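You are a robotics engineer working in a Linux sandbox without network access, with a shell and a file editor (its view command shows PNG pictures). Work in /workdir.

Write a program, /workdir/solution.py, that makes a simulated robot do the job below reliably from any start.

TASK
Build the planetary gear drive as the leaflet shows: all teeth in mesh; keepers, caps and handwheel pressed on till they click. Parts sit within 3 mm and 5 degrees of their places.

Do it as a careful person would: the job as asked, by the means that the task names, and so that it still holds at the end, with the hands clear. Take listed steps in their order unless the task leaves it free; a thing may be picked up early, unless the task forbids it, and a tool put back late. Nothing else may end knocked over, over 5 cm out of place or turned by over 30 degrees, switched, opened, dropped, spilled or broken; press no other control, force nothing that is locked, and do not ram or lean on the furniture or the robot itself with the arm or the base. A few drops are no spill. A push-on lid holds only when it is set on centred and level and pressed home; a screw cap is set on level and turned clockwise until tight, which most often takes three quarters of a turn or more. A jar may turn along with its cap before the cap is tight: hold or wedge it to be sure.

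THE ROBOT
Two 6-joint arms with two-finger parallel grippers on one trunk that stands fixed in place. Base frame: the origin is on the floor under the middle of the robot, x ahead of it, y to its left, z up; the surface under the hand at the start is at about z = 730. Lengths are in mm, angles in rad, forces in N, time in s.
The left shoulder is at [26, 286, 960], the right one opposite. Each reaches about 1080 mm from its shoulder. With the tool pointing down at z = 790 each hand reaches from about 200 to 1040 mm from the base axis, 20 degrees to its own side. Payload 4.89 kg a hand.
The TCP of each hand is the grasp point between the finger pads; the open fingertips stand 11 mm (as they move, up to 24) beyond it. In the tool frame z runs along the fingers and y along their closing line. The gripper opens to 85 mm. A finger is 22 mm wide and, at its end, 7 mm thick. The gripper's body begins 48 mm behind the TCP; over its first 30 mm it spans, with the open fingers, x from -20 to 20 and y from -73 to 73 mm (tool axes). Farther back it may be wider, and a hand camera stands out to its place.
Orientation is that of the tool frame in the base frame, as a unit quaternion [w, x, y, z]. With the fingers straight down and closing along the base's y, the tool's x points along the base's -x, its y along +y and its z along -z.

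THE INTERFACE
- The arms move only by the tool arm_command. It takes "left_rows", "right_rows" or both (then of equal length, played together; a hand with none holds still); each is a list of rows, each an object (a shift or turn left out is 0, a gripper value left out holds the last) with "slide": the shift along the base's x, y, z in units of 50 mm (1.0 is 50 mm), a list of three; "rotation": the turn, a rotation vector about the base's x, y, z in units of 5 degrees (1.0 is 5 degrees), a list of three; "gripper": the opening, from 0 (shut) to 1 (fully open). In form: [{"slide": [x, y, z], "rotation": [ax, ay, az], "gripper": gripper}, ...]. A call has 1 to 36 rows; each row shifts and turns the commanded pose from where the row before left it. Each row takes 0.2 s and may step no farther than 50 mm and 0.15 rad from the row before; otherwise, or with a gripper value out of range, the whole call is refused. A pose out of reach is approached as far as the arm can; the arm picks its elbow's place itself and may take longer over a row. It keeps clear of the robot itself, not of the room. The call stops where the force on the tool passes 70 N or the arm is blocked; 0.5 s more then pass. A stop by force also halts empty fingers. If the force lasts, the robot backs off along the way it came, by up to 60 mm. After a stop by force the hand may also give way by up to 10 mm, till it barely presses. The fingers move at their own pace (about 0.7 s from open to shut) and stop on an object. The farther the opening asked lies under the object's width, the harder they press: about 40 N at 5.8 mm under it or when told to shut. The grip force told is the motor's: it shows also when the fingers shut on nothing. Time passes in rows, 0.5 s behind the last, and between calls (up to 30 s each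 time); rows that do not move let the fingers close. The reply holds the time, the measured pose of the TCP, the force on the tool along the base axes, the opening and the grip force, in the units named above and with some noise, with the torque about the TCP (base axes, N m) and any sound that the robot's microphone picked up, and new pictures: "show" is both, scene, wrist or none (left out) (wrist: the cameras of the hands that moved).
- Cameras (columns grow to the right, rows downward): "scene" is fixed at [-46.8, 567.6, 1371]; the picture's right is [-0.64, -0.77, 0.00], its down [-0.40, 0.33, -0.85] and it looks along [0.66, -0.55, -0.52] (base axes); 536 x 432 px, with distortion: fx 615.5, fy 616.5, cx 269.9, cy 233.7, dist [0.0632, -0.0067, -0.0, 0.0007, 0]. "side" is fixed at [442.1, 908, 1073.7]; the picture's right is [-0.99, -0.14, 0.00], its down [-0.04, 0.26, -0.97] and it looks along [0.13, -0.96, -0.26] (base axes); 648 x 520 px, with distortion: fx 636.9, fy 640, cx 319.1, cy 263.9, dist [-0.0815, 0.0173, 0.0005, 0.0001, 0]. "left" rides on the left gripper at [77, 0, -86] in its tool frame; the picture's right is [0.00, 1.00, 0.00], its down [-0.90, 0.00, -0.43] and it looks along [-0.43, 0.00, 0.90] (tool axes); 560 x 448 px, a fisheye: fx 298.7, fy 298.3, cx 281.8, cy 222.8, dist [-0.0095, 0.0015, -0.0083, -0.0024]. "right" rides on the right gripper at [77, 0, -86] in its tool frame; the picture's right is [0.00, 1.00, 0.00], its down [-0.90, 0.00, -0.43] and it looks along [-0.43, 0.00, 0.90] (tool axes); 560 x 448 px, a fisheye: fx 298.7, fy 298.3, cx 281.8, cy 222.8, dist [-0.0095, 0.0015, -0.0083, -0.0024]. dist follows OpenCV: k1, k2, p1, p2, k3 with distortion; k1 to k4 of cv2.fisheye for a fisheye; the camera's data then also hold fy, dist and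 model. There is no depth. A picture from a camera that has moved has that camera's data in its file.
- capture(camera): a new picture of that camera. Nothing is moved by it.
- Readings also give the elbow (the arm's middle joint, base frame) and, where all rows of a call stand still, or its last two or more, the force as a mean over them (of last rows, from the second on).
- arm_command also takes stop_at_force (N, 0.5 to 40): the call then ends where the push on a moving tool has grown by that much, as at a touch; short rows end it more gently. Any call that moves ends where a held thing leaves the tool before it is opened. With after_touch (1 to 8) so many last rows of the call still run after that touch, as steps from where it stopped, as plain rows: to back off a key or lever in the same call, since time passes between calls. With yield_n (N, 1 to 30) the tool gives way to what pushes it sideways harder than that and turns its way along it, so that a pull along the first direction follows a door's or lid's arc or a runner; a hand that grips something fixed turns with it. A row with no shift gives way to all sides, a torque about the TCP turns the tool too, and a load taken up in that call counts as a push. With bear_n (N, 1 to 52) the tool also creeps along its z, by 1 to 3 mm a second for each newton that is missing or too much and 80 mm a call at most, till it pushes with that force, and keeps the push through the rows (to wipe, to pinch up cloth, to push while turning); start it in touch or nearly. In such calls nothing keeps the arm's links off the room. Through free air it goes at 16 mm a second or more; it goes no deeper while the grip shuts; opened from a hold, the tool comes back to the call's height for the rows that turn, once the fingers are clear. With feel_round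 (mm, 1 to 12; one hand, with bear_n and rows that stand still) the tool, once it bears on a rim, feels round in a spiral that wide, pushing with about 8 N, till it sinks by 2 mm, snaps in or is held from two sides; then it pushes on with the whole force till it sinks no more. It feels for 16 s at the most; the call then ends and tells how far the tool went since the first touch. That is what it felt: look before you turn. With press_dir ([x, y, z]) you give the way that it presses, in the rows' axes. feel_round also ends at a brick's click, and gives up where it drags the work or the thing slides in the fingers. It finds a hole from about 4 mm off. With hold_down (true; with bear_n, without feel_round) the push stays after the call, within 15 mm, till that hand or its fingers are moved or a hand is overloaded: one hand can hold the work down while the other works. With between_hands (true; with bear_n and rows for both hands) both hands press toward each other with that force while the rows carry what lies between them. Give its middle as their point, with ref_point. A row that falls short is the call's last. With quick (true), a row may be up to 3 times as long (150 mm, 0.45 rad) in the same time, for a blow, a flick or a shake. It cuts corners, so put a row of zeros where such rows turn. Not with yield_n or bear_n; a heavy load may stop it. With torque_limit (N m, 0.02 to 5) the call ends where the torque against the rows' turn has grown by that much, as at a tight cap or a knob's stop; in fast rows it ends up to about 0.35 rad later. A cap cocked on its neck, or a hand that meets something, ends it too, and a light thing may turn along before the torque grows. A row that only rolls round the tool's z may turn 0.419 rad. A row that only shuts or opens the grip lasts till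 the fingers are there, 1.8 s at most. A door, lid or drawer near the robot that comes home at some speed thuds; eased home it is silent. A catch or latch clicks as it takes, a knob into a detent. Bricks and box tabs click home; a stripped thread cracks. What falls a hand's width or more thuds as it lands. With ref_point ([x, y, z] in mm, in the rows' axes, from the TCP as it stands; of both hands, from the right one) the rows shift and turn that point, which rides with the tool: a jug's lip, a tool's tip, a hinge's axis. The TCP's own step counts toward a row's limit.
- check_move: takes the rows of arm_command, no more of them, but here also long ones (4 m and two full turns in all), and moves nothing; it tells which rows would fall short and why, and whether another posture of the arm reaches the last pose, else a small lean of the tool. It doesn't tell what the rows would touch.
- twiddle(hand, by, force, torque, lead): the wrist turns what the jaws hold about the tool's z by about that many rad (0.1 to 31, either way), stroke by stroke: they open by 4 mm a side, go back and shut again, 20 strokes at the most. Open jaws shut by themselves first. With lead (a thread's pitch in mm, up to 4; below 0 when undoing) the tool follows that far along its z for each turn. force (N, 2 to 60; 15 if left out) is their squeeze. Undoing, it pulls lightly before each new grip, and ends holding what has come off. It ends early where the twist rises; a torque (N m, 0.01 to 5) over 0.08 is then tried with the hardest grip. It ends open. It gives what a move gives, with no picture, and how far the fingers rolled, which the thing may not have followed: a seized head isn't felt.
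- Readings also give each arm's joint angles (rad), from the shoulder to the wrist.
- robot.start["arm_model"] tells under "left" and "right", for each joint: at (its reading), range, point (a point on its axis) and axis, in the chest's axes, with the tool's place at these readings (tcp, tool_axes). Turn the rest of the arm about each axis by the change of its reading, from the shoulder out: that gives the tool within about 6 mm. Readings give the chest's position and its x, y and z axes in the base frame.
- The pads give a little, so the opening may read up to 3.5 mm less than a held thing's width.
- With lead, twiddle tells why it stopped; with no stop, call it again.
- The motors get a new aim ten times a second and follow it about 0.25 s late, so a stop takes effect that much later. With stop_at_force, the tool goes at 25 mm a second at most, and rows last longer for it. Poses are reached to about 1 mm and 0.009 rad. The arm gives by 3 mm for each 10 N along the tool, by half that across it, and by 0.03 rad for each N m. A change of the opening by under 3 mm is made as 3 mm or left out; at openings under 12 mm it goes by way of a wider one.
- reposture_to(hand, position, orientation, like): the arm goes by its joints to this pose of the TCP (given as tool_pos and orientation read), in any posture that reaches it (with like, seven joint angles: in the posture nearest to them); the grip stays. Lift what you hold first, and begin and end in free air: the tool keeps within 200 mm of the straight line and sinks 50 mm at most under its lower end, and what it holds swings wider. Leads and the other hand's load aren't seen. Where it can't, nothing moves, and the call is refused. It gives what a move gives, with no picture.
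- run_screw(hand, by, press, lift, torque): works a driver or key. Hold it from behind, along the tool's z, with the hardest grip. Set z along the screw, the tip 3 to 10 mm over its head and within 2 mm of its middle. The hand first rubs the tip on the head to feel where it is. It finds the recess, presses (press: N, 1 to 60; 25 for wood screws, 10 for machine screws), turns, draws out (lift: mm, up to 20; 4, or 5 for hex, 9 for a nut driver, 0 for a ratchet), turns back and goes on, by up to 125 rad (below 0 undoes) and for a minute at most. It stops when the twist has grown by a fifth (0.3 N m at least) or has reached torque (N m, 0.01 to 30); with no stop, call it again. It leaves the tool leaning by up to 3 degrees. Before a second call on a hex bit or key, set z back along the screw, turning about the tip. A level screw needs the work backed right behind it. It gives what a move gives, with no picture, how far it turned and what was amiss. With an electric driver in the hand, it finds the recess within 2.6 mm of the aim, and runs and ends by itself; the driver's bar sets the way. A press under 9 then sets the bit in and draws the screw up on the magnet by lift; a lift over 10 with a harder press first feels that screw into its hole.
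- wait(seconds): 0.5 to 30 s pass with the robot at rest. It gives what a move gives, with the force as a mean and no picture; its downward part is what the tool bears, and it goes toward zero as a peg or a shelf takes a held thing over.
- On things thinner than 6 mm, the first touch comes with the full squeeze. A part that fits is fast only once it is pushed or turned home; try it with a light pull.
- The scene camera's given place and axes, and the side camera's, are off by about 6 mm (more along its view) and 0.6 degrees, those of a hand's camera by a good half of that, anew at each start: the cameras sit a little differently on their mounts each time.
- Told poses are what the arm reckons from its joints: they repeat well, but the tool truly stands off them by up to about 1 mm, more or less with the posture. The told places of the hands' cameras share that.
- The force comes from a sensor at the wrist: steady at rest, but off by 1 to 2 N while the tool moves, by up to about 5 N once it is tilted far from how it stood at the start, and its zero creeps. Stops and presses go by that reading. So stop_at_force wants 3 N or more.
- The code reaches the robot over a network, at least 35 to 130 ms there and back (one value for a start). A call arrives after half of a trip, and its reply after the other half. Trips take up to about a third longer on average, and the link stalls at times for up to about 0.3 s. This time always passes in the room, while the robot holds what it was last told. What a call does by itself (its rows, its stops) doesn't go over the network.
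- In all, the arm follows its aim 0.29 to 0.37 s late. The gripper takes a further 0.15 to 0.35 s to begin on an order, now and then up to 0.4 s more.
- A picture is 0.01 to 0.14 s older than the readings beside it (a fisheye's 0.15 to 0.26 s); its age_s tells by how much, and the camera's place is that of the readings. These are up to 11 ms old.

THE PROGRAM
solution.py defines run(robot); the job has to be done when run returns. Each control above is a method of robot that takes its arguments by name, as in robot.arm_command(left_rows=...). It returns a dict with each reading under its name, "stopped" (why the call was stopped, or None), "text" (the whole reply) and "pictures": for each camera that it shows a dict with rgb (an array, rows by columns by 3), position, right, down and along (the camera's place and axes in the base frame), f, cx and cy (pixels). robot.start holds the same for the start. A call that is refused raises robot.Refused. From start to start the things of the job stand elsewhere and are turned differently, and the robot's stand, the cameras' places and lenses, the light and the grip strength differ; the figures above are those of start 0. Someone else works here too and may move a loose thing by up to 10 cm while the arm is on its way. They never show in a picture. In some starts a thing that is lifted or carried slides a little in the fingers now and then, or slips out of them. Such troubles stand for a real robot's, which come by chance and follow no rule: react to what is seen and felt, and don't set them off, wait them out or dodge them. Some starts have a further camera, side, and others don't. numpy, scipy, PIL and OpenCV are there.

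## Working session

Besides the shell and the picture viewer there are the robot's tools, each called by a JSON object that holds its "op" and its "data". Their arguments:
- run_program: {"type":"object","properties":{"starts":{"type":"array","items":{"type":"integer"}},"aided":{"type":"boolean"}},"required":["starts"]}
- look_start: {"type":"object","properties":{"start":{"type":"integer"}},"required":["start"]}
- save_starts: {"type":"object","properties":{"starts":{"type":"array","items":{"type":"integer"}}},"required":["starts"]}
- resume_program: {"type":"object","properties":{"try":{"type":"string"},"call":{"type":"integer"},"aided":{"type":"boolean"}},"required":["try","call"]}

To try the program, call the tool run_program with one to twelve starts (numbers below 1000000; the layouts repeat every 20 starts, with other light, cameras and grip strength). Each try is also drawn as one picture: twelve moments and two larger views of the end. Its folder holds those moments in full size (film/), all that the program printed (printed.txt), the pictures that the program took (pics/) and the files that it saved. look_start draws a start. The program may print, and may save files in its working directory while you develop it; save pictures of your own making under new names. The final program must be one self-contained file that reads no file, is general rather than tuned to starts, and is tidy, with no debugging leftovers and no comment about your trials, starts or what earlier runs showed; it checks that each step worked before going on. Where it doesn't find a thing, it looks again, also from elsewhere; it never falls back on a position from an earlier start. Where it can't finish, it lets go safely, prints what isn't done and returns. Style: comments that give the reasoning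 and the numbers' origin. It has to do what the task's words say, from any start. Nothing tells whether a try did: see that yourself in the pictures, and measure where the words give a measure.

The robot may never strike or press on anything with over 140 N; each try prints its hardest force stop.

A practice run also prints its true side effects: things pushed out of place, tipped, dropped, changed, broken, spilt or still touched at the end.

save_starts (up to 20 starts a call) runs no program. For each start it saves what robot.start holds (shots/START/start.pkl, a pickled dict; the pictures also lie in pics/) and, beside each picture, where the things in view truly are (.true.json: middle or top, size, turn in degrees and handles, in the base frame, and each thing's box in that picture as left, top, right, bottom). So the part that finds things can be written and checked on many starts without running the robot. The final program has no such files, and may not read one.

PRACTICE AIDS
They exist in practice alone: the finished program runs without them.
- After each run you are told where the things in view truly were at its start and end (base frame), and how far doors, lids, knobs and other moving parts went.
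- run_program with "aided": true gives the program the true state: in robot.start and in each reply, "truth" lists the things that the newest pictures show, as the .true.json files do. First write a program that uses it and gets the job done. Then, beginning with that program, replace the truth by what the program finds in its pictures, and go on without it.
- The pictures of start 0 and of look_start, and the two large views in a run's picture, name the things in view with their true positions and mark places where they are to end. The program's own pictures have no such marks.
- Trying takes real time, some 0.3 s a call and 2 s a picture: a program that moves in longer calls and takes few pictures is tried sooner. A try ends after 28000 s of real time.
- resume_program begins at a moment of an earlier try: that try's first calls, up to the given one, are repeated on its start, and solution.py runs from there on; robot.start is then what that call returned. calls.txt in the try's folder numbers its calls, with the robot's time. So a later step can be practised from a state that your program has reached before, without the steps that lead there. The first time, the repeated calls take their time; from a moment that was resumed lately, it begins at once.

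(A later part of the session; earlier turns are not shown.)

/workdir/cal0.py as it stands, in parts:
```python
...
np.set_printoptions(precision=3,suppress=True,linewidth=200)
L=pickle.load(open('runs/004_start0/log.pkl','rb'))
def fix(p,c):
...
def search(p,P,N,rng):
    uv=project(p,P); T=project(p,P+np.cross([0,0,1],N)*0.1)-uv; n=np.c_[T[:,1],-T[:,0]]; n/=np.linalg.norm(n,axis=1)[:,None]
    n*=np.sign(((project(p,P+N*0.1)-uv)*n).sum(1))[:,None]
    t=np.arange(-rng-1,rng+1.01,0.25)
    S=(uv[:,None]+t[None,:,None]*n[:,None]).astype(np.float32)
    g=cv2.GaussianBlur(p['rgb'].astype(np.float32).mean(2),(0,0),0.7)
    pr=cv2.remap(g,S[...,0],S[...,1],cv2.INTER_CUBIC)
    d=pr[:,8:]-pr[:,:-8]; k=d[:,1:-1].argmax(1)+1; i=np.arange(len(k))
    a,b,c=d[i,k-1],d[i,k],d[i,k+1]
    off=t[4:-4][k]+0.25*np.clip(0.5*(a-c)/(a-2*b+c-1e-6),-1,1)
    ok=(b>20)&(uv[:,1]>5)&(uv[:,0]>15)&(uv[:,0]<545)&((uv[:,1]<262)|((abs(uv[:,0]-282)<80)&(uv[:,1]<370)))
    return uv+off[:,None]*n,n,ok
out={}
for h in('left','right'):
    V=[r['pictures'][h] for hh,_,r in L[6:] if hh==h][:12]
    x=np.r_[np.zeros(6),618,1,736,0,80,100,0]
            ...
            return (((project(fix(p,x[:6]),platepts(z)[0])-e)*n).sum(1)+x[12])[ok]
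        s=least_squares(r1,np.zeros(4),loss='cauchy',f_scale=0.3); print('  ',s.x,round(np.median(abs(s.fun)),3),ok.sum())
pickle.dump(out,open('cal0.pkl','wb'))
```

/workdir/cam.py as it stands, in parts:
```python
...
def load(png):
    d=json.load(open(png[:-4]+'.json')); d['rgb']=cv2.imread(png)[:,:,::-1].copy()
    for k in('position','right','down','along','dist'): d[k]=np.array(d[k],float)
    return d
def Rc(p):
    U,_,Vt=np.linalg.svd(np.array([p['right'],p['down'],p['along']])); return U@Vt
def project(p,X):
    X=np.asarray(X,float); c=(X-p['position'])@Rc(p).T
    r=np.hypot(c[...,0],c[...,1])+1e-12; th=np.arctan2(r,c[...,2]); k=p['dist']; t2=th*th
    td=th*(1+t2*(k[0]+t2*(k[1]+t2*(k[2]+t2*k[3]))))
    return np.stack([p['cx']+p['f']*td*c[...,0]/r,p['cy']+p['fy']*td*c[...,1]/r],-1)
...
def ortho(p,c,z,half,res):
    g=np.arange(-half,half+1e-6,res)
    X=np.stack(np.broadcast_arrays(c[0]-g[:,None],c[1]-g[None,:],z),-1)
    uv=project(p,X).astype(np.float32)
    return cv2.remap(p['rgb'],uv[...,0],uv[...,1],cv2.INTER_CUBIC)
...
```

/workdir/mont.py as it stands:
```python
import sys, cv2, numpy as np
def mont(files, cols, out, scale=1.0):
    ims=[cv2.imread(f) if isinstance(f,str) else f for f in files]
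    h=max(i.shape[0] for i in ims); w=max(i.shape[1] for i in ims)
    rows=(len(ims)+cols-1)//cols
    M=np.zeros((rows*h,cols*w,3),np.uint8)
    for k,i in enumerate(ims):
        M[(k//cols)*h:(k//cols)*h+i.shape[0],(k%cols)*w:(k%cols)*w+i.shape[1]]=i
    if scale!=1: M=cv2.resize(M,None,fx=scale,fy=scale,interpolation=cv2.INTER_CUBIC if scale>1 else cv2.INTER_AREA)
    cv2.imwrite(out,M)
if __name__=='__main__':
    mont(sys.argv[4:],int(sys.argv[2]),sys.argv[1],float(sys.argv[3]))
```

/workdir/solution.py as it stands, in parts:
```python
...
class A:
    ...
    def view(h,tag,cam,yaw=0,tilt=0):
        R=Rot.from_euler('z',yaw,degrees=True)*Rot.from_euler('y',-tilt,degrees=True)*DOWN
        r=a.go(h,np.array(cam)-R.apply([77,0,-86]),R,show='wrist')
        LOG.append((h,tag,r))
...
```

```bash
cd /workdir; python3 - <<'EOF'
s=open('cal0.py').read()
s=s.replace("runs/004_start0","runs/006_start0").replace("V=[r['pictures'][h] for hh,_,r in L[6:] if hh==h][:12]","V=[r['pictures'][h] for hh,t,r in L if hh==h and t=='cal']")
s=s.replace("    return uv+off","    ok&=((P-p['position'])*N).sum(1)>0\n    return uv+off")
s=s.replace("print('  ',s.x,round(np.median(abs(s.fun)),3),ok.sum())","print(np.round(s.x,1),end='')")
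open('cal0.py','w').write(s)
EOF
python3 cal0.py
cat > ld6.py <<'EOF'
import pickle,numpy as np,cv2
from cam import *
from mont import mont
from scipy.spatial.transform import Rotation as Rot
L=pickle.load(open('runs/006_start0/log.pkl','rb')); C=pickle.load(open('cal0.pkl','rb'))
def fix(p,c):
    R=Rc(p); R2=Rot.from_rotvec(c[3:6]/100).as_matrix()@R
    q=dict(p); q['position']=p['position']+R.T@c[:3]; q['right'],q['down'],q['along']=R2; return q
V={}
for h,t,r in L: V.setdefault((h,t),[]).append(fix(r['pictures'][h],C[h]))
def grid(im,half,res,step=5):
    im=np.ascontiguousarray(im[:,:,::-1]); n=im.shape[0]
    for k in np.arange(-(half//step)*step,half+.1,step):
        u=int(round((k+half)/res))
        for k2 in np.arange(-(half//step)*step,half+.1,step):
            cv2.circle(im,(u,int(round((k2+half)/res))),1,(255,0,0) if k*k2 else (0,255,0),-1)
    return im
EOF
python3 - <<'EOF'
from ld6 import *
ims=[]
for key,c,z,half in ((('left','planet'),(716,351),742,30),(('left','sun'),(503,266),742,30),(('right','carrier'),(719,-325),741,55),(('left','ring'),(743+45,213),742,35),(('right','wheel'),(752,-168),746,30),(('right','bearing'),(447,-228),741,15)):
    ims.append(grid(ortho(V[key][2],c,z,half,half/275),half,half/275))
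mont(ims,3,'v/a.png')
EOF
```

```text
left [ -0.056   0.33   -3.005  -0.047  -0.177   0.267 625.257  10.004 738.068  -0.1    80.354 100.463  -0.228] [0.057 0.057 0.052 0.022 0.021 0.016 0.011 0.012 0.045 0.022 0.045 0.048 0.056]
[0.31, 0.15, 0.26, 0.14, 0.24, 0.2, 0.17, 0.16, 0.18, 0.27, 0.07, 0.09]
[-0.1 -0.4 -0.4 -0.3][ 0.1 -0.1  0.2  0. ][ 0.2  0.1 -0.2 -0.1][ 0.2 -0.1 -0.4 -0. ][ 0.1  0.7 -0.5 -0.1][ 0.  -0.   0.4  0. ][-0.1 -0.2  0.1  0. ][-0.2 -0.3  0.5 -0.1][ 0.2 -0.1 -0.2 -0. ][-0.2  0.3 -0.1 -0. ][-0.   0.1 -0.   0.1][-0.1  0.  -0.  -0.2]right [  2.05    1.937   1.758  -0.218  -0.38   -0.13  624.752   9.783 736.565  -0.003  81.102 101.223  -0.957] [0.056 0.059 0.046 0.024 0.024 0.021 0.012 0.014 0.045 0.027 0.051 0.052 0.069]
[0.32, 0.64, 0.27, 0.17, 0.18, 0.14, 0.37, 0.05, 0.39, 0.13, 0.09, 0.1]
[-0.1  0.8  0.2 -0. ][ 0.6  0.3  0.3 -0.1][-0.4  0.1 -0.1  0.1][ 0.1 -0.2  0.3 -0.2][-0.1  0.2  0.1 -0. ][ 0.1  0.1 -0.1  0. ][-0.4 -0.2  0.1 -0. ][ 0.  -0.1  0.  -0. ][ 0.4 -0.4  0.1 -0. ][-0.   0.1 -0.   0.2][-0.  -0.1 -0.1 -0. ][ 0.1 -0.1 -0.  -0. ]
```

View /workdir/v/a.png

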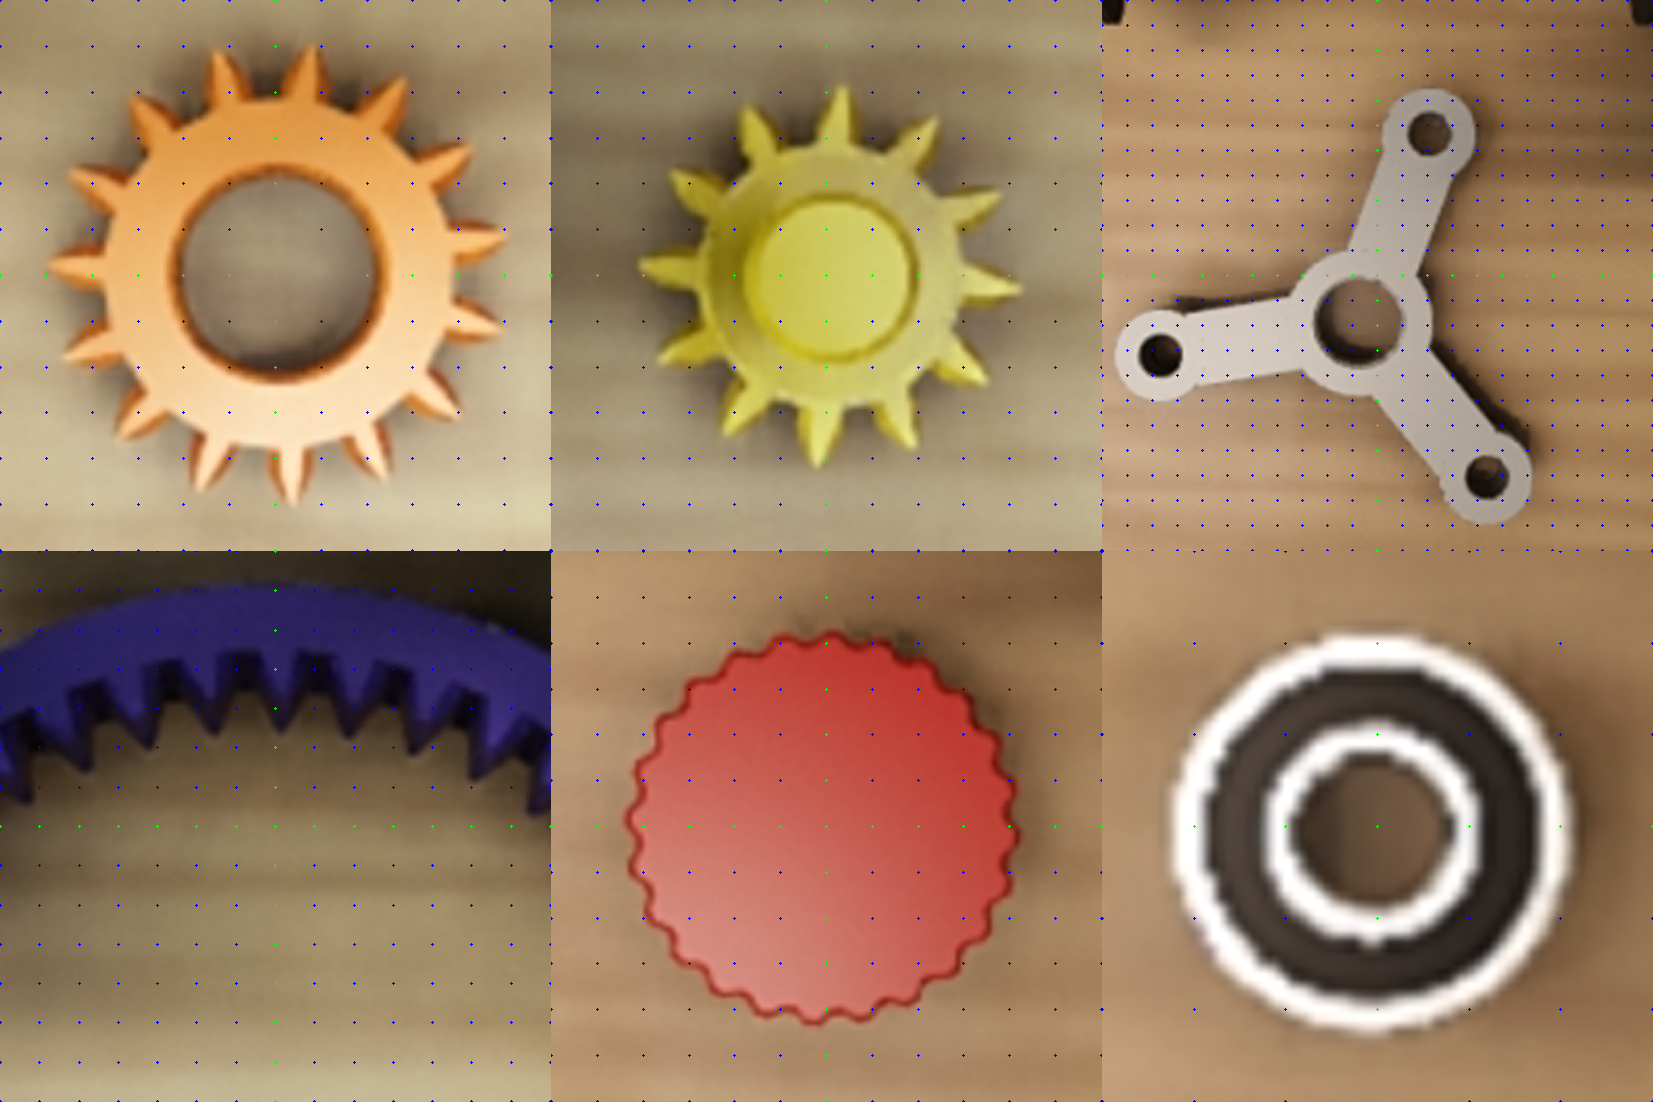

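```bash
mkdir -p /workdir/src; cd /workdir; cat > src/a_head.py <<'EOF'
"""Builds the planetary gear drive with two arms and their hand cameras.

The leaflet's order: four bearings, three planets, the sun, the ring, two keepers, the carrier,
three caps, the handwheel.

Each hand first calibrates its camera on the base plate and surveys its side of the table. Every
part is then measured from close by, gripped, measured again in the fingers together with the
plate, set on by feel and checked in a new picture. A step that fails is begun again.

Lengths are in mm and angles in rad. A pose is (x, y, z of the underside, yaw) in the base frame.
"""
import cv2
import numpy as np
from scipy.optimize import least_squares
from scipy.spatial.transform import Rotation

PI = np.pi
DEG = PI / 180


def turn(angle):
    """Matrix of a turn about the vertical."""
    c, s = np.cos(angle), np.sin(angle)
    return np.array([[c, -s, 0], [s, c, 0], [0, 0, 1]])


def heading(angle):
    return np.array([np.cos(angle), np.sin(angle), 0.0])


def wrap(angle, period=2 * PI):
    return (angle + period / 2) % period - period / 2


def apart(a, b):
    """Level distance between two places."""
    return float(np.hypot(a[0] - b[0], a[1] - b[1]))


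EOF
cat > src/b_kit.py <<'EOF'
# ---------------------------------------------------------------------------------------------
# The kit. Its sizes were measured in calibrated close-up pictures of the parts.
# An outline is an array of edge points: x, y, z and the level normal nx, ny, in the part's frame.
# ---------------------------------------------------------------------------------------------

def arc(radius, z, count, centre=(0, 0), start=0.0, sweep=2 * PI):
    a = start + sweep * (np.arange(count) + 0.5) / count
    return np.c_[centre[0] + radius * np.cos(a), centre[1] + radius * np.sin(a),
                 np.full(count, float(z)), np.cos(a), np.sin(a)]


def line(a, b, z, count):
    """Points from a to b; the normal points to the right of that way."""
    a, b = np.array(a, float), np.array(b, float)
    t = (np.arange(count)[:, None] + 0.5) / count
    normal = np.array([b[1] - a[1], a[0] - b[0]]) / np.linalg.norm(b - a)
    return np.c_[a + t * (b - a), np.full(count, float(z)), np.tile(normal, (count, 1))]


def around(count, *pieces):
    """The pieces and their mirror images, repeated all round."""
    half = np.vstack(pieces)
    both = np.vstack([half, half * [1, -1, 1, 1, -1]])
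    turns = [turn(2 * PI * k / count)[:2, :2].T for k in range(count)]
    return np.vstack([np.c_[both[:, :2] @ m, both[:, 2], both[:, 3:] @ m] for m in turns])


OUTLINE = {
    'bearing': np.vstack([arc(9.1, 11, 48), arc(5.9, 11, 32), arc(10.8, 10.8, 24), arc(4.3, 11, 12)]),
    'planet': np.vstack([arc(11.8, 11.8, 60),
                         around(15, line((19.5, 1.7), (22.5, 1.4), 11.3, 2), line((22.5, 1.4), (24.7, 0.5), 11.3, 1),
                                arc(19, 12, 1, start=7 * DEG, sweep=5 * DEG))]),
    'sun': np.vstack([arc(7.6, 34.6, 60),
                      around(12, line((15, 1.6), (18, 1.4), 11.3, 2), line((18, 1.4), (20.3, 0.5), 11.3, 1),
                             arc(14.3, 12.5, 1, start=9 * DEG, sweep=6 * DEG))]),
    'ring': np.vstack([arc(74.8, 11.8, 168),
                       around(42, line((61, 0.5), (66, 2.2), 11.5, 2), arc(66.7, 12, 1, start=3 * DEG, sweep=DEG))]),
    'keeper': arc(12.7, 20.7, 64),
    'carrier': np.vstack([arc(8.8, 11, 30),
                          around(3, line((13.5, 7.5), (34, 7.5), 11, 10), arc(14.4, 11, 3, start=35 * DEG, sweep=25 * DEG),
                                 arc(9.2, 11, 9, (40.5, 0), sweep=120 * DEG), arc(4.4, 11, 7, (40.5, 0), sweep=PI))]),
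    'cap': arc(7.7, 12.7, 48),
    'wheel': arc(21.0, 15.8, 96),
}
PERIOD = {'planet': 2 * PI / 15, 'sun': 2 * PI / 12, 'ring': 2 * PI / 42, 'carrier': 2 * PI / 3}


EOF
cat > fit0.py <<'EOF'
exec(open('src/a_head.py').read()); exec(open('src/b_kit.py').read())
from ld6 import *
import time
np.set_printoptions(precision=2,suppress=True,linewidth=200)
def tensor(p,sig):
    k=('J',sig)
    if k not in p:
        im=cv2.resize(p['rgb'].astype(np.float32),None,fx=2,fy=2,interpolation=cv2.INTER_CUBIC)
        im=cv2.GaussianBlur(im,(0,0),2*sig)
        gx=cv2.Sobel(im,-1,1,0)/4; gy=cv2.Sobel(im,-1,0,1)/4
        p[k]=np.dstack([(gx*gx).mean(2),(gx*gy).mean(2),(gy*gy).mean(2)])
    return p[k]
def support(p,O,poses,sig,c):
    poses=np.atleast_2d(poses); m=poses.mean(0); 
    cs,sn=np.cos(poses[:,3:4]),np.sin(poses[:,3:4])
    X=np.stack([poses[:,:1]+cs*O[:,0]-sn*O[:,1],poses[:,1:2]+sn*O[:,0]+cs*O[:,1],poses[:,2:3]+O[:,2]],-1)
    T=np.stack([-(sn*O[:,3]+cs*O[:,4]),cs*O[:,3]-sn*O[:,4],0*X[...,0]],-1)
    uv=project(p,X); t=project(p,X+0.1*T)-uv; t/=np.linalg.norm(t,axis=-1,keepdims=True)
    u=(2*uv+0.5).astype(np.float32)
    J=cv2.remap(tensor(p,sig),u[...,0],u[...,1],cv2.INTER_LINEAR)
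    gt=J[...,0]*t[...,0]**2+2*J[...,1]*t[...,0]*t[...,1]+J[...,2]*t[...,1]**2
    gn=J[...,0]+J[...,2]-gt
    e=np.maximum(np.sqrt(np.maximum(gn,0))-np.sqrt(np.maximum(gt,0)),0)
    return e/(e+c)
def fit(p,kind,pose,O=None,reach=5):
    O=OUTLINE[kind] if O is None else O; pose=np.array(pose,float); per=PERIOD.get(kind,0); r=np.hypot(O[:,0],O[:,1]).max()
    g=np.arange(-reach,reach+.01,0.8); ys=np.arange(-per/2,per/2,1.2/r) if per else [0]
    if kind=='carrier': ys=np.arange(-4,4.1,1.5)*DEG
    best=(-1,None)
    for y in ys:
        C=pose+np.array([(a,b,0,y) for a in g for b in g]); s=support(p,O,C,1.0,8).mean(1)
        if s.max()>best[0]: best=(s.max(),C[s.argmax()])
    pose=best[1]
    for st in(0.4,0.3,0.2,0.1,0.05):
        g=np.array([-1,0,1])*st
        C=pose+np.array([(a,b,0,y/r) for a in g for b in g for y in (g if per else [0])]); s=support(p,O,C,0.7,20).mean(1); pose=C[s.argmax()]
    return pose,support(p,O,pose,0.7,8).mean()
if __name__=='__main__':
    T={'left':[('bearing',614,181,0),('ring',743,213,-100),('planet',716,351,88),('sun',503,266,26),('cap',473,12,0)],'right':[('planet',588,-167,30),('wheel',752,-168,0),('carrier',729,-321,-21),('keeper',620,-332,0),('bearing',447,-228,0)]}
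    for h in T:
        for n,x,y,yaw in T[h]:
            if n=='carrier': x,y=709.5,-321.5
            z=730 if h=='left' else 728.6
            out=[]
            for i in (1,2,0,3,4,5):
                t=time.time(); q,s=fit(V[h,n][i],n,(x,y,z,yaw*DEG)); out.append('%5.2f %5.2f %5.1f s%.2f'%(q[0]-x,q[1]-y,q[3]/DEG-yaw,s))
            print(h[0],n[:4],' | '.join(out),round(time.time()-t,2))
EOF
python3 fit0.py; python3 - <<'EOF'
from ld6 import *
ims=[]
for h in('left','right'):
    p=V[h,'pins'][0]
    z=738 if h=='left' else 736.5
    for (x,y) in ((625,93),(604.8,45),(625,10),(665.5,10)):
        g=np.arange(-15,15.01,0.1); zz=np.arange(42,-4,-0.1)
        X=np.stack(np.broadcast_arrays(float(x),y-g[None,:],z+zz[:,None]),-1)
        uv=project(p,X).astype(np.float32); im=cv2.remap(p['rgb'],uv[...,0],uv[...,1],cv2.INTER_CUBIC)[:,:,::-1]
        im=(255*(im/255.)**0.6).astype(np.uint8).copy()
        for k in range(0,41,5): cv2.line(im,(0,420-10*k),(20 if k%10 else 40,420-10*k),(0,255,0))
        for k in(-4,0,4): cv2.line(im,(150+10*k,0),(150+10*k,20),(0,255,0))
        ims.append(im)
mont(ims,4,'v/a.png')
EOF
```

```text
l bear  0.10  0.60   0.0 s0.88 | -0.30  0.00   0.0 s0.86 |  0.00  0.45   0.0 s0.69 | -0.10  0.20   0.0 s0.70 | -0.15  0.00   0.0 s0.64 |  0.30  0.40   0.0 s0.71 0.21
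l ring  0.30  0.10  -3.8 s0.63 |  0.50  0.55  -3.8 s0.65 |  0.95  0.45  -3.9 s0.65 |  0.40  0.40  -3.9 s0.65 |  0.75  0.10  -3.8 s0.52 |  1.10  0.25  -3.7 s0.55 0.34
l plan  0.55  0.05  -0.1 s0.72 |  0.15 -0.25  -0.1 s0.73 |  0.30  0.45  -0.1 s0.64 |  0.20 -0.15  -0.1 s0.65 |  0.85 -0.30   0.5 s0.50 |  1.15 -0.55  -0.5 s0.52 0.31
l sun -0.45 -0.20   1.1 s0.65 | -0.55 -0.35   1.3 s0.63 | -0.05 -0.20   1.0 s0.43 | -0.30 -0.05   0.8 s0.45 | -0.05 -0.35  -1.0 s0.40 | -0.15 -0.25   4.1 s0.44 0.23
l cap -0.05  1.25   0.0 s0.65 | -0.45  1.05   0.0 s0.63 |  0.00  0.35   0.0 s0.58 | -0.05  0.65   0.0 s0.58 | -0.35  0.25   0.0 s0.55 | -0.60  0.10   0.0 s0.70 0.2
r plan  0.30 -0.55   0.0 s0.75 |  0.20 -0.65   0.0 s0.72 |  0.35 -0.65   0.4 s0.63 |  0.35 -0.35   0.0 s0.62 |  1.05 -0.60  -0.8 s0.52 |  0.85 -0.40   0.1 s0.54 0.25
r whee -0.50  0.35   0.0 s0.54 | -0.20  0.35   0.0 s0.54 | -0.25  0.80   0.0 s0.50 | -0.50  0.60   0.0 s0.52 | -0.35  1.05   0.0 s0.32 | -1.45  0.90   0.0 s0.50 0.2
r carr -0.55  0.25   0.5 s0.79 | -0.05  0.20   0.4 s0.77 | -0.50 -0.25   0.5 s0.75 | -0.20  0.40   0.5 s0.74 | -0.20  0.20   0.6 s0.71 | -0.05  0.50   0.6 s0.61 0.24
r keep -0.10 -0.20   0.0 s0.78 |  0.50  0.05   0.0 s0.75 | -0.60 -0.35   0.0 s0.80 | -0.35 -0.20   0.0 s0.80 | -0.40 -0.25   0.0 s0.69 | -0.85 -0.25   0.0 s0.75 0.25
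r bear -0.50  0.00   0.0 s0.88 | -0.40  0.25   0.0 s0.88 | -0.95  0.05   0.0 s0.57 | -0.85 -0.20   0.0 s0.59 | -0.65 -0.05   0.0 s0.52 | -0.50  0.00   0.0 s0.66 0.26
```

View /workdir/v/a.png

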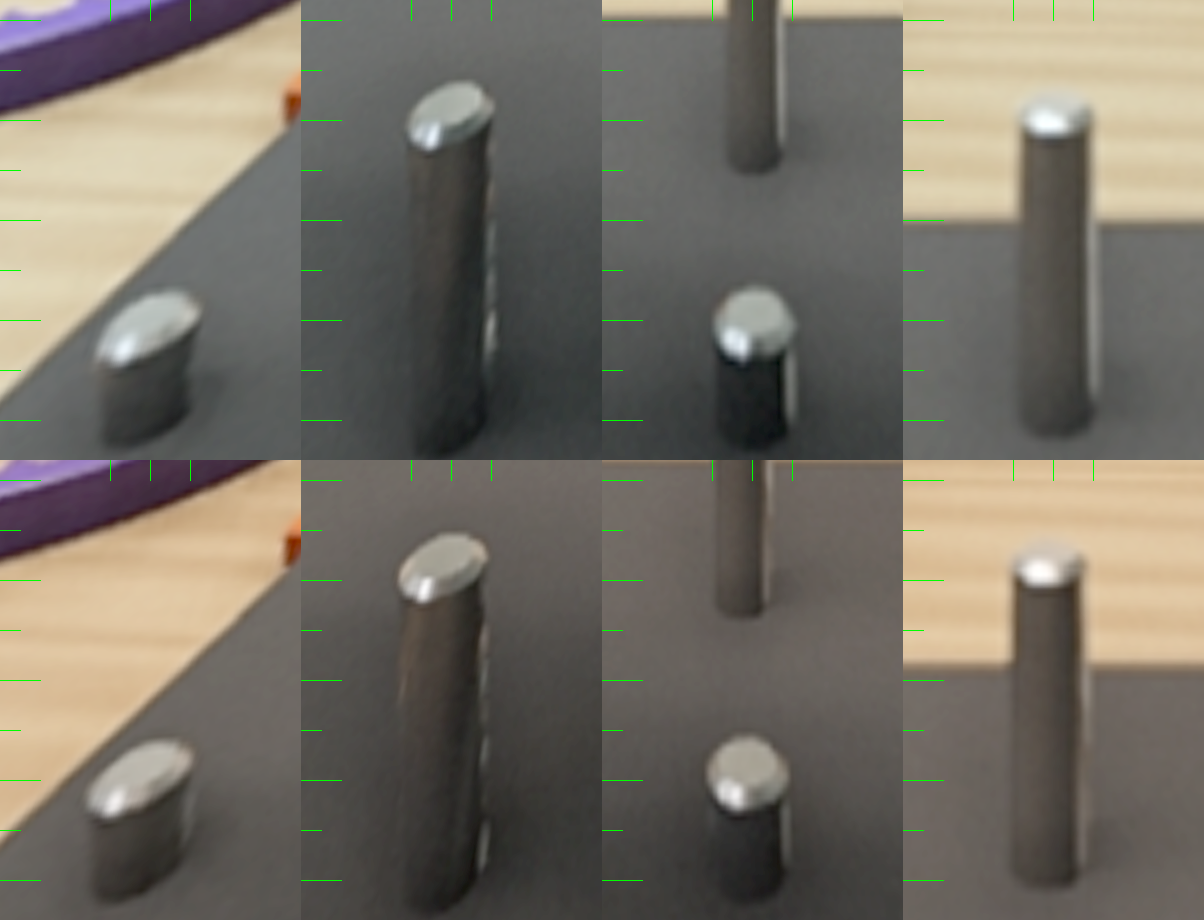

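```bash
cd /workdir; cat >> src/b_kit.py <<'EOF'
TABLE = 730.0                   # the task's figure; each hand refines it by a touch
PLATE_HALF = np.array([80.0, 100.0])
PLATE_THICK = 8.0
PLATE_EDGE = np.vstack([line((80, -68), (80, 68), 0, 68), line((-80, 68), (-80, -68), 0, 68),
                        line((48, 100), (-48, 100), 0, 48), line((-48, -100), (48, -100), 0, 48)])
LABEL = np.array([-68.0, 75.0, 0.0])    # the white lettering, which tells the plate's two ends apart


EOF
cat > src/c_view.py <<'EOF'
# ---------------------------------------------------------------------------------------------
# Pictures
# ---------------------------------------------------------------------------------------------

TOOL_DOWN = np.diag([-1.0, 1.0, -1.0])
CAMERA_AT = np.array([77.0, 0.0, -86.0])        # in the tool frame, from the task
CAMERA_AXES = np.array([[0, 1, 0], [-0.9026, 0, -0.4305], [-0.4305, 0, 0.9026]])
FIELD = 1.02                    # the fisheye's picture is black beyond this angle
FINGER_HALF = 11.0              # half a finger's width


def tip_reach(opening):
    """How far the fingertips stand beyond the TCP (felt on the table at six openings)."""
    return float(np.interp(opening, [0, 12.5, 25, 42, 59, 72, 85], [24.2, 24.5, 24.1, 22.5, 19.1, 15.6, 11]))


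class View:
    """A hand camera's picture. `mount` corrects the camera's told place: a shift and a turn."""

    def __init__(self, picture, opening, mount=np.zeros(6)):
        self.rgb = np.ascontiguousarray(picture['rgb'])
        self.opening = opening
        self.focal = np.array([picture['f'], picture['fy']])
        self.centre = np.array([picture['cx'], picture['cy']])
        self.lens = np.r_[np.array(picture['dist'], float)[::-1], 1.0]
        u, _, vt = np.linalg.svd(np.array([picture[k] for k in ('right', 'down', 'along')], float))
        self.told_axes = u @ vt
        self.told_at = np.array(picture['position'], float)
        # The camera's place is read more finely than the tool's, so the hand's pose comes from it.
        self.tool_axes = self.told_axes.T @ CAMERA_AXES
        self.tcp = self.told_at - self.tool_axes @ CAMERA_AT
        self.set_mount(mount)
        self.tensors = {}

    def set_mount(self, mount):
        self.at = self.told_at + self.told_axes.T @ mount[:3]
        self.axes = Rotation.from_rotvec(mount[3:]).as_matrix() @ self.told_axes

    def project(self, points):
        c = (points - self.at) @ self.axes.T
        r = np.hypot(c[..., 0], c[..., 1]) + 1e-9
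        angle = np.minimum(np.arctan2(r, c[..., 2]), 1.3)
        bent = angle * np.polyval(self.lens, angle * angle)
        return self.centre + self.focal * c[..., :2] * (bent / r)[..., None]

    def shows(self, points):
        """Which points lie in the picture and not behind the gripper."""
        uv = self.project(points)
        height, width = self.rgb.shape[:2]
        inside = ((uv > 3) & (uv < [width - 4, height - 4])).all(-1)
        inside &= np.linalg.norm((uv - self.centre) / self.focal, axis=-1) < FIELD
        # A line of sight is lost if it crosses the fingers' slab above their tips and outside the gap.
        ray = (points - self.told_at) @ self.tool_axes
        across = np.maximum(-ray[..., 0], 1e-6)
        slab = FINGER_HALF + 2.5
        to_tips = (tip_reach(self.opening) + 2.5 - CAMERA_AT[2]) / np.maximum(ray[..., 2], 1e-6)
        enters = (CAMERA_AT[0] - slab) / across
        leaves = np.minimum(np.minimum((CAMERA_AT[0] + slab) / across, to_tips), 1)
        finger = (enters < leaves) & (np.abs(ray[..., 1]) * leaves > self.opening / 2 - 2)
        body = (enters < 1) & (CAMERA_AT[2] + enters * ray[..., 2] < -35)
        return inside & ~finger & ~body

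    def colours(self, points):
        uv = self.project(points).astype(np.float32)
        flat = uv.reshape(-1, uv.shape[-2], 2)
        return cv2.remap(self.rgb, flat, None, cv2.INTER_LINEAR).reshape(points.shape).astype(np.float32)

    def from_above(self, middle, half, z, step):
        """The level plane at height z as a map: its points, their colours and which of them show."""
        g = np.arange(-half, half + step / 2, step)
        points = np.stack(np.broadcast_arrays(middle[0] + g[:, None], middle[1] + g[None, :], z), -1)
        return points, self.colours(points), self.shows(points)

    def tensor(self, blur):
        """Structure tensor of the colours at twice the resolution: edges of any colour count."""
        if blur not in self.tensors:
            big = cv2.resize(self.rgb.astype(np.float32), None, fx=2, fy=2, interpolation=cv2.INTER_CUBIC)
            big = cv2.GaussianBlur(big, (0, 0), 2 * blur)
            gx, gy = cv2.Sobel(big, -1, 1, 0) / 4, cv2.Sobel(big, -1, 0, 1) / 4
            mean = np.full((1, 3), 1 / 3)
            self.tensors[blur] = np.dstack([cv2.transform(m, mean) for m in (gx * gx, gx * gy, gy * gy)])
        return self.tensors[blur]


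def put(points, pose):
    """Points of a part's frame in the base frame."""
    return np.asarray(points, float) @ turn(pose[3]).T + pose[:3]


def edge_support(view, outline, poses, blur, soft):
    """For each pose and outline point, from 0 to 1: is there an edge, running the right way?"""
    c, s = np.cos(poses[:, 3:]), np.sin(poses[:, 3:])
    x, y, z, nx, ny = outline.T
    points = np.stack([poses[:, :1] + c * x - s * y, poses[:, 1:2] + s * x + c * y, poses[:, 2:3] + z], -1)
    along = np.stack([-s * nx - c * ny, c * nx - s * ny, np.zeros(points.shape[:2])], -1)
    uv = view.project(points)
    t = view.project(points + 0.1 * along) - uv
    t /= np.linalg.norm(t, axis=-1, keepdims=True) + 1e-12
    j = cv2.remap(view.tensor(blur), (2 * uv + 0.5).astype(np.float32), None, cv2.INTER_LINEAR)
    lengthwise = j[..., 0] * t[..., 0] ** 2 + 2 * j[..., 1] * t[..., 0] * t[..., 1] + j[..., 2] * t[..., 1] ** 2
    crosswise = j[..., 0] + j[..., 2] - lengthwise
    edge = np.maximum(np.sqrt(np.maximum(crosswise, 0)) - np.sqrt(np.maximum(lengthwise, 0)), 0)
    return edge / (edge + soft)     # saturates, so that a few glints can't outweigh a whole outline


def fit_part(view, kind, guess, reach, swing=None):
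    """The pose within `reach` (and `swing` of yaw) whose outline best lies on edges, and its score."""
    pose = np.array(guess, float)
    outline = OUTLINE[kind]
    outline = outline[view.shows(put(outline[:, :3], pose))]
    if len(outline) < 0.25 * len(OUTLINE[kind]):
        return pose, 0.0
    radius = np.hypot(outline[:, 0], outline[:, 1]).max()
    if swing is None:
        swing = PERIOD.get(kind, 0) / 2
    pixel = np.linalg.norm(pose[:3] - view.at) / view.focal[0]

    def best(points, step, shifts, turns, blur, soft):
        g = np.arange(-shifts, shifts + 1) * step
        grid = np.array([(a, b, 0, 0) for a in g for b in g])
        batches = [pose + grid + [0, 0, 0, k * step / radius] for k in range(-turns, turns + 1)]
        scores = [edge_support(view, points, batch, blur, soft).mean(1) for batch in batches]
        return np.vstack(batches)[np.argmax(np.concatenate(scores))]

    step = max(1.5 * pixel, 0.7)
    sparse = outline[np.random.default_rng(0).permutation(len(outline))[:130]]
    pose = best(sparse, step, int(np.ceil(reach / step)), int(np.ceil(swing * radius / step)), 1.0, 8)
    for fine in (step / 2, step / 3, step / 4, 0.1, 0.05):
        pose = best(outline, fine, 1, int(swing > 0), 0.7, 20)
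    return pose, float(edge_support(view, outline, pose[None], 0.7, 8).mean())


def tint(rgb):
    """Red and blue against green, in logarithms, so that shade drops out; and the brightness."""
    log = np.log(rgb + 8)
    return np.stack([log[..., 0] - log[..., 1], log[..., 2] - log[..., 1], log.mean(-1)], -1)


def ramp(value, zero, one):
    return np.clip((value - zero) / (one - zero), 0, 1).astype(np.float32)


def plate_edges(view, plate, reach):
    """The plate's upper edges in a picture: model points, where each is seen, and its normal there."""
    points = put(PLATE_EDGE[:, :3], plate)
    normals = np.c_[PLATE_EDGE[:, 3:], np.zeros(len(points))] @ turn(plate[3]).T
    uv = view.project(points)
    t = view.project(points + 0.1 * np.cross([0, 0, 1], normals)) - uv
    n = np.c_[t[:, 1], -t[:, 0]] / (np.linalg.norm(t, axis=1, keepdims=True) + 1e-12)
    n *= np.sign(((view.project(points + 0.1 * normals) - uv) * n).sum(1))[:, None]
    offsets = np.arange(-reach - 1, reach + 1.01, 0.25)
    # Red shows the step from plate to wood best, also where the plate glares.
    red = cv2.GaussianBlur(view.rgb[..., 0].astype(np.float32), (0, 0), 0.7)
    profile = cv2.remap(red, (uv[:, None] + offsets[:, None] * n[:, None]).astype(np.float32), None, cv2.INTER_CUBIC)
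    rise = profile[:, 8:] - profile[:, :-8]
    k = rise[:, 1:-1].argmax(1) + 1
    before, peak, after = (rise[np.arange(len(k)), k + d] for d in (-1, 0, 1))
    offset = offsets[4:-4][k] + 0.25 * np.clip((before - after) / (2 * (before - 2 * peak + after) - 1e-6), -1, 1)
    # On a side that faces the camera the step is at the plate's foot, so such sides are left out.
    good = (peak > 15) & view.shows(points) & (((points - view.at) * normals).sum(1) > 0)
    return PLATE_EDGE[good, :3], (uv + offset[:, None] * n)[good], n[good]


def edge_errors(view, plate, edges):
    model, seen, normal = edges
    return ((view.project(put(model, plate)) - seen) * normal).sum(1)


def find_plate(view):
    """The plate's rough pose: a grey rectangle of its size with wood all round. None if there is none."""
    step = 4.0
    top = TABLE + PLATE_THICK
    points, rgb, shown = view.from_above(view.at + [150, 0, 0], 520, top, step)
    colour = tint(rgb)
    warmth = colour[..., 0] - colour[..., 1]
    usual = np.median(warmth[shown & (np.linalg.norm(points - view.at, axis=-1) < 1.4 * (view.at[2] - top))])
    wood = np.where(shown, ramp(warmth, usual - 0.4, usual - 0.2), 0.5).astype(np.float32)
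    g = np.arange(-36, 37) * step
    grid = np.stack(np.broadcast_arrays(g[:, None], g[None, :]), -1)
    found = (0, None)
    for yaw in np.arange(-90, 90, 3) * DEG:
        outside = (np.abs(grid @ turn(yaw)[:2, :2]) - PLATE_HALF).max(-1)
        inner, frame = (outside < 0) & (outside > -40), (outside > 0) & (outside < 20)
        score = cv2.filter2D(wood, -1, (frame / frame.sum() - inner / inner.sum()).astype(np.float32))
        k = np.unravel_index(score.argmax(), score.shape)
        if score[k] > found[0]:
            found = (score[k], np.r_[points[k], yaw])
    print('plate score', found[0])  #DEV
    return found[1] if found[0] > 0.55 else None


EOF
cat > dev.py <<'EOF'
import glob,json,pickle,sys,time
for f in sorted(glob.glob('/workdir/src/*.py')): exec(compile(open(f).read(),f,'exec'))
from mont import mont
from cam import load
np.set_printoptions(precision=2,suppress=True,linewidth=220)
def truth(s):
    seen={}
    for f in glob.glob(f'/workdir/shots/{s%20}/pics/*.true.json'):
        for t in json.load(open(f))['things']: seen[(t['name'],tuple(t['centre']))]=t
    N={'ball bearing':'bearing','planet gear':'planet','sun gear':'sun','ring gear':'ring','planet carrier':'carrier','pin cap':'cap','ribbed handwheel':'wheel','ring keeper':'keeper'}
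    return [(N[t['name']],np.array(t['centre']),t['yaw']) for t in seen.values()]
EOF
python3 - <<'EOF' | paste - - - - 
from dev import *
ims=[];PL={}
for s in range(20):
    d=pickle.load(open(f'shots/{s}/start.pkl','rb'))
    v=View(d['pictures']['left'],85); t=time.time(); p=find_plate(v); print(s,p,round(time.time()-t,2)); PL[s]=p
    if s%2==0 or s in(1,11):
        out=[]
        for h in('left','right'):
            v=View(d['pictures'][h],85); pts,rgb,sh=v.from_above(p,700,730,2.5); out.append((rgb,sh,np.linalg.norm(pts-v.at,axis=-1)))
        use=(out[0][1]&((out[0][2]<out[1][2])|~out[1][1]))[...,None]
        im=np.where(use,out[0][0],out[1][0]*out[1][1][...,None]).astype(np.uint8)[::-1,::-1,::-1][110:-90].copy()
        cv2.line(im,(0,170-92),(560,170-92),(0,0,255)); 
        for k in range(-600,601,200): cv2.line(im,(280+int(k/2.5),350),(280+int(k/2.5),360),(0,255,0))
        ims.append(im)
mont(ims,3,'v/a.png'); pickle.dump(PL,open('plates.pkl','wb'))
EOF
```

```text
plate score 0.55916333	0 [670.1  681.1  738.    -1.57] 0.41	plate score 0.7200151	1 [573.4  12.8 738.    0. ] 0.35
plate score 0.8273502	2 [615.8  11.8 738.    0. ] 0.33	plate score 0.7566473	3 [619.   13.4 738.    0. ] 0.42
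plate score 0.8016762	4 [572.7  13.9 738.    0. ] 0.33	plate score 0.929114	5 [622.8 -38.4 738.    0. ] 0.41
plate score 0.45989004	6 None 0.41		Traceback (most recent call last):
  File "<stdin>", line 9, in <module>
  File "/workdir/src/c_view.py", line 71, in from_above
    points = np.stack(np.broadcast_arrays(middle[0] + g[:, None], middle[1] + g[None, :], z), -1)
                                          ~~~~~~^^^
TypeError: 'NoneType' object is not subscriptable
```

View /workdir/v/a.png

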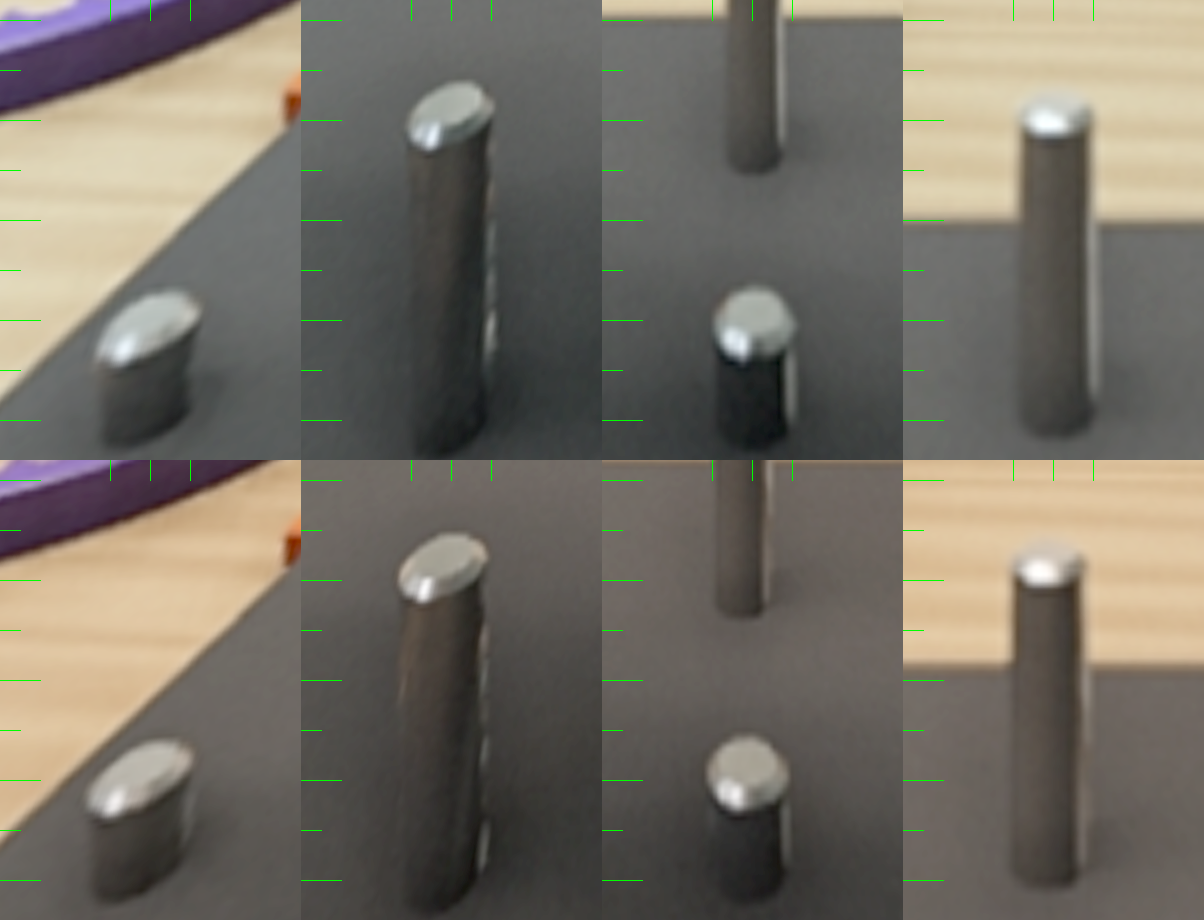

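```bash
cd /workdir; python3 - <<'EOF'
s=open('src/c_view.py').read()
a=s.index("    colour = tint(rgb)\n    warmth"); b=s.index("    g = np.arange(-36, 37)")
s=s[:a]+'''    usual = np.median(rgb[shown & (np.linalg.norm(points - view.at, axis=-1) < 1.4 * (view.at[2] - top))], axis=0)
    warmth = (rgb[..., 0] - rgb[..., 2]) / max(usual[0] - usual[2], 20)
    wood = np.where(shown, ramp(warmth, 0.3, 0.6), 0.5).astype(np.float32)
    grey = np.where(shown, ramp(np.abs(warmth), 0.6, 0.3) * ramp(rgb[..., 0] / usual[0], 0.9, 0.6), 0.5).astype(np.float32)
'''+s[b:]
s=s.replace("""        score = cv2.filter2D(wood, -1, (frame / frame.sum() - inner / inner.sum()).astype(np.float32))
""","""        score = mean_under(grey, inner) + mean_under(wood, frame) - 1
""")
s=s.replace('''def plate_edges(''','''def mean_under(values, stencil):
    """The mean of a map's values under the stencil, wherever it is laid."""
    return cv2.filter2D(values, -1, (stencil / stencil.sum()).astype(np.float32))


def plate_edges(''')
open('src/c_view.py','w').write(s)
EOF
python3 - <<'EOF' | paste - - - - 
from dev import *
ims=[];PL={}
for s in range(20):
    d=pickle.load(open(f'shots/{s}/start.pkl','rb'))
    v=View(d['pictures']['left'],85); t=time.time(); p=find_plate(v); print(s,p); PL[s]=p
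    if (s%2==0 or s in(1,11)) and p is not None:
        out=[]
        for h in('left','right'):
            v=View(d['pictures'][h],85); pts,rgb,sh=v.from_above(p,700,730,2.5); out.append((rgb,sh,np.linalg.norm(pts-v.at,axis=-1)))
        use=(out[0][1]&((out[0][2]<out[1][2])|~out[1][1]))[...,None]
        im=np.where(use,out[0][0],out[1][0]*out[1][1][...,None]).astype(np.uint8)[::-1,::-1,::-1][110:-130].copy()
        cv2.line(im,(0,170-92),(560,170-92),(0,0,255)); 
        for k in range(-600,601,200): cv2.line(im,(280+int(k/2.5),310),(280+int(k/2.5),320),(0,255,0))
        ims.append(im)
mont(ims,3,'v/a.png'); pickle.dump(PL,open('plates.pkl','wb'))
A=np.array([np.r_[c[:2]-PL[s][:2],{'ring':75,'carrier':45,'planet':25,'sun':21,'wheel':22}.get(n,12)] for s in range(20) if PL[s] is not None for n,c,_ in truth(s)]); print(A.min(0),A.max(0),np.sort(A[:,0]+A[:,2])[-12:])
EOF
```

```text
plate score 0.98374176	0 [622.1   9.1 738.    0. ]	plate score 0.98433375	1 [573.4  12.8 738.    0. ]
plate score 0.9870831	2 [615.8  11.8 738.    0. ]	plate score 0.88031745	3 [623.    9.4 738.    0. ]
plate score 0.9928336	4 [572.7  13.9 738.    0. ]	plate score 0.98676085	5 [622.8 -38.4 738.    0. ]
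plate score 0.7373239	6 [620.6  11.  738.    0. ]	plate score 0.98792803	7 [570.9  12.8 738.    0. ]
plate score 0.79938054	8 [719.4  14.1 738.    0. ]	plate score 0.9758885	9 [622.   11.9 738.    0. ]
plate score 0.74008644	10 [723.6 -86.1 738.    0. ]	plate score 0.9837508	11 [621.9   7.1 738.    0. ]
plate score 0.9711946	12 [568.6  12.9 738.    0. ]	plate score 0.9857229	13 [625.4  13.7 738.    0. ]
plate score 0.8136308	14 [626.3   5.2 738.    0. ]	plate score 0.9273522	15 [574.6 -40.7 738.    0. ]
plate score 0.9417336	16 [671.4 -36.8 738.    0. ]	plate score 0.98246455	17 [668.9  11.2 738.    0. ]
plate score 0.9828005	18 [574.6 -41.9 738.    0. ]	plate score 0.99113715	19 [573.5 -38.2 738.    0. ]
[-299.8 -444.    12. ] [229.6 381.2  75. ] [210.  210.3 211.4 211.4 211.4 214.2 216.4 217.4 220.4 225.2 229.1 241.6]			
```

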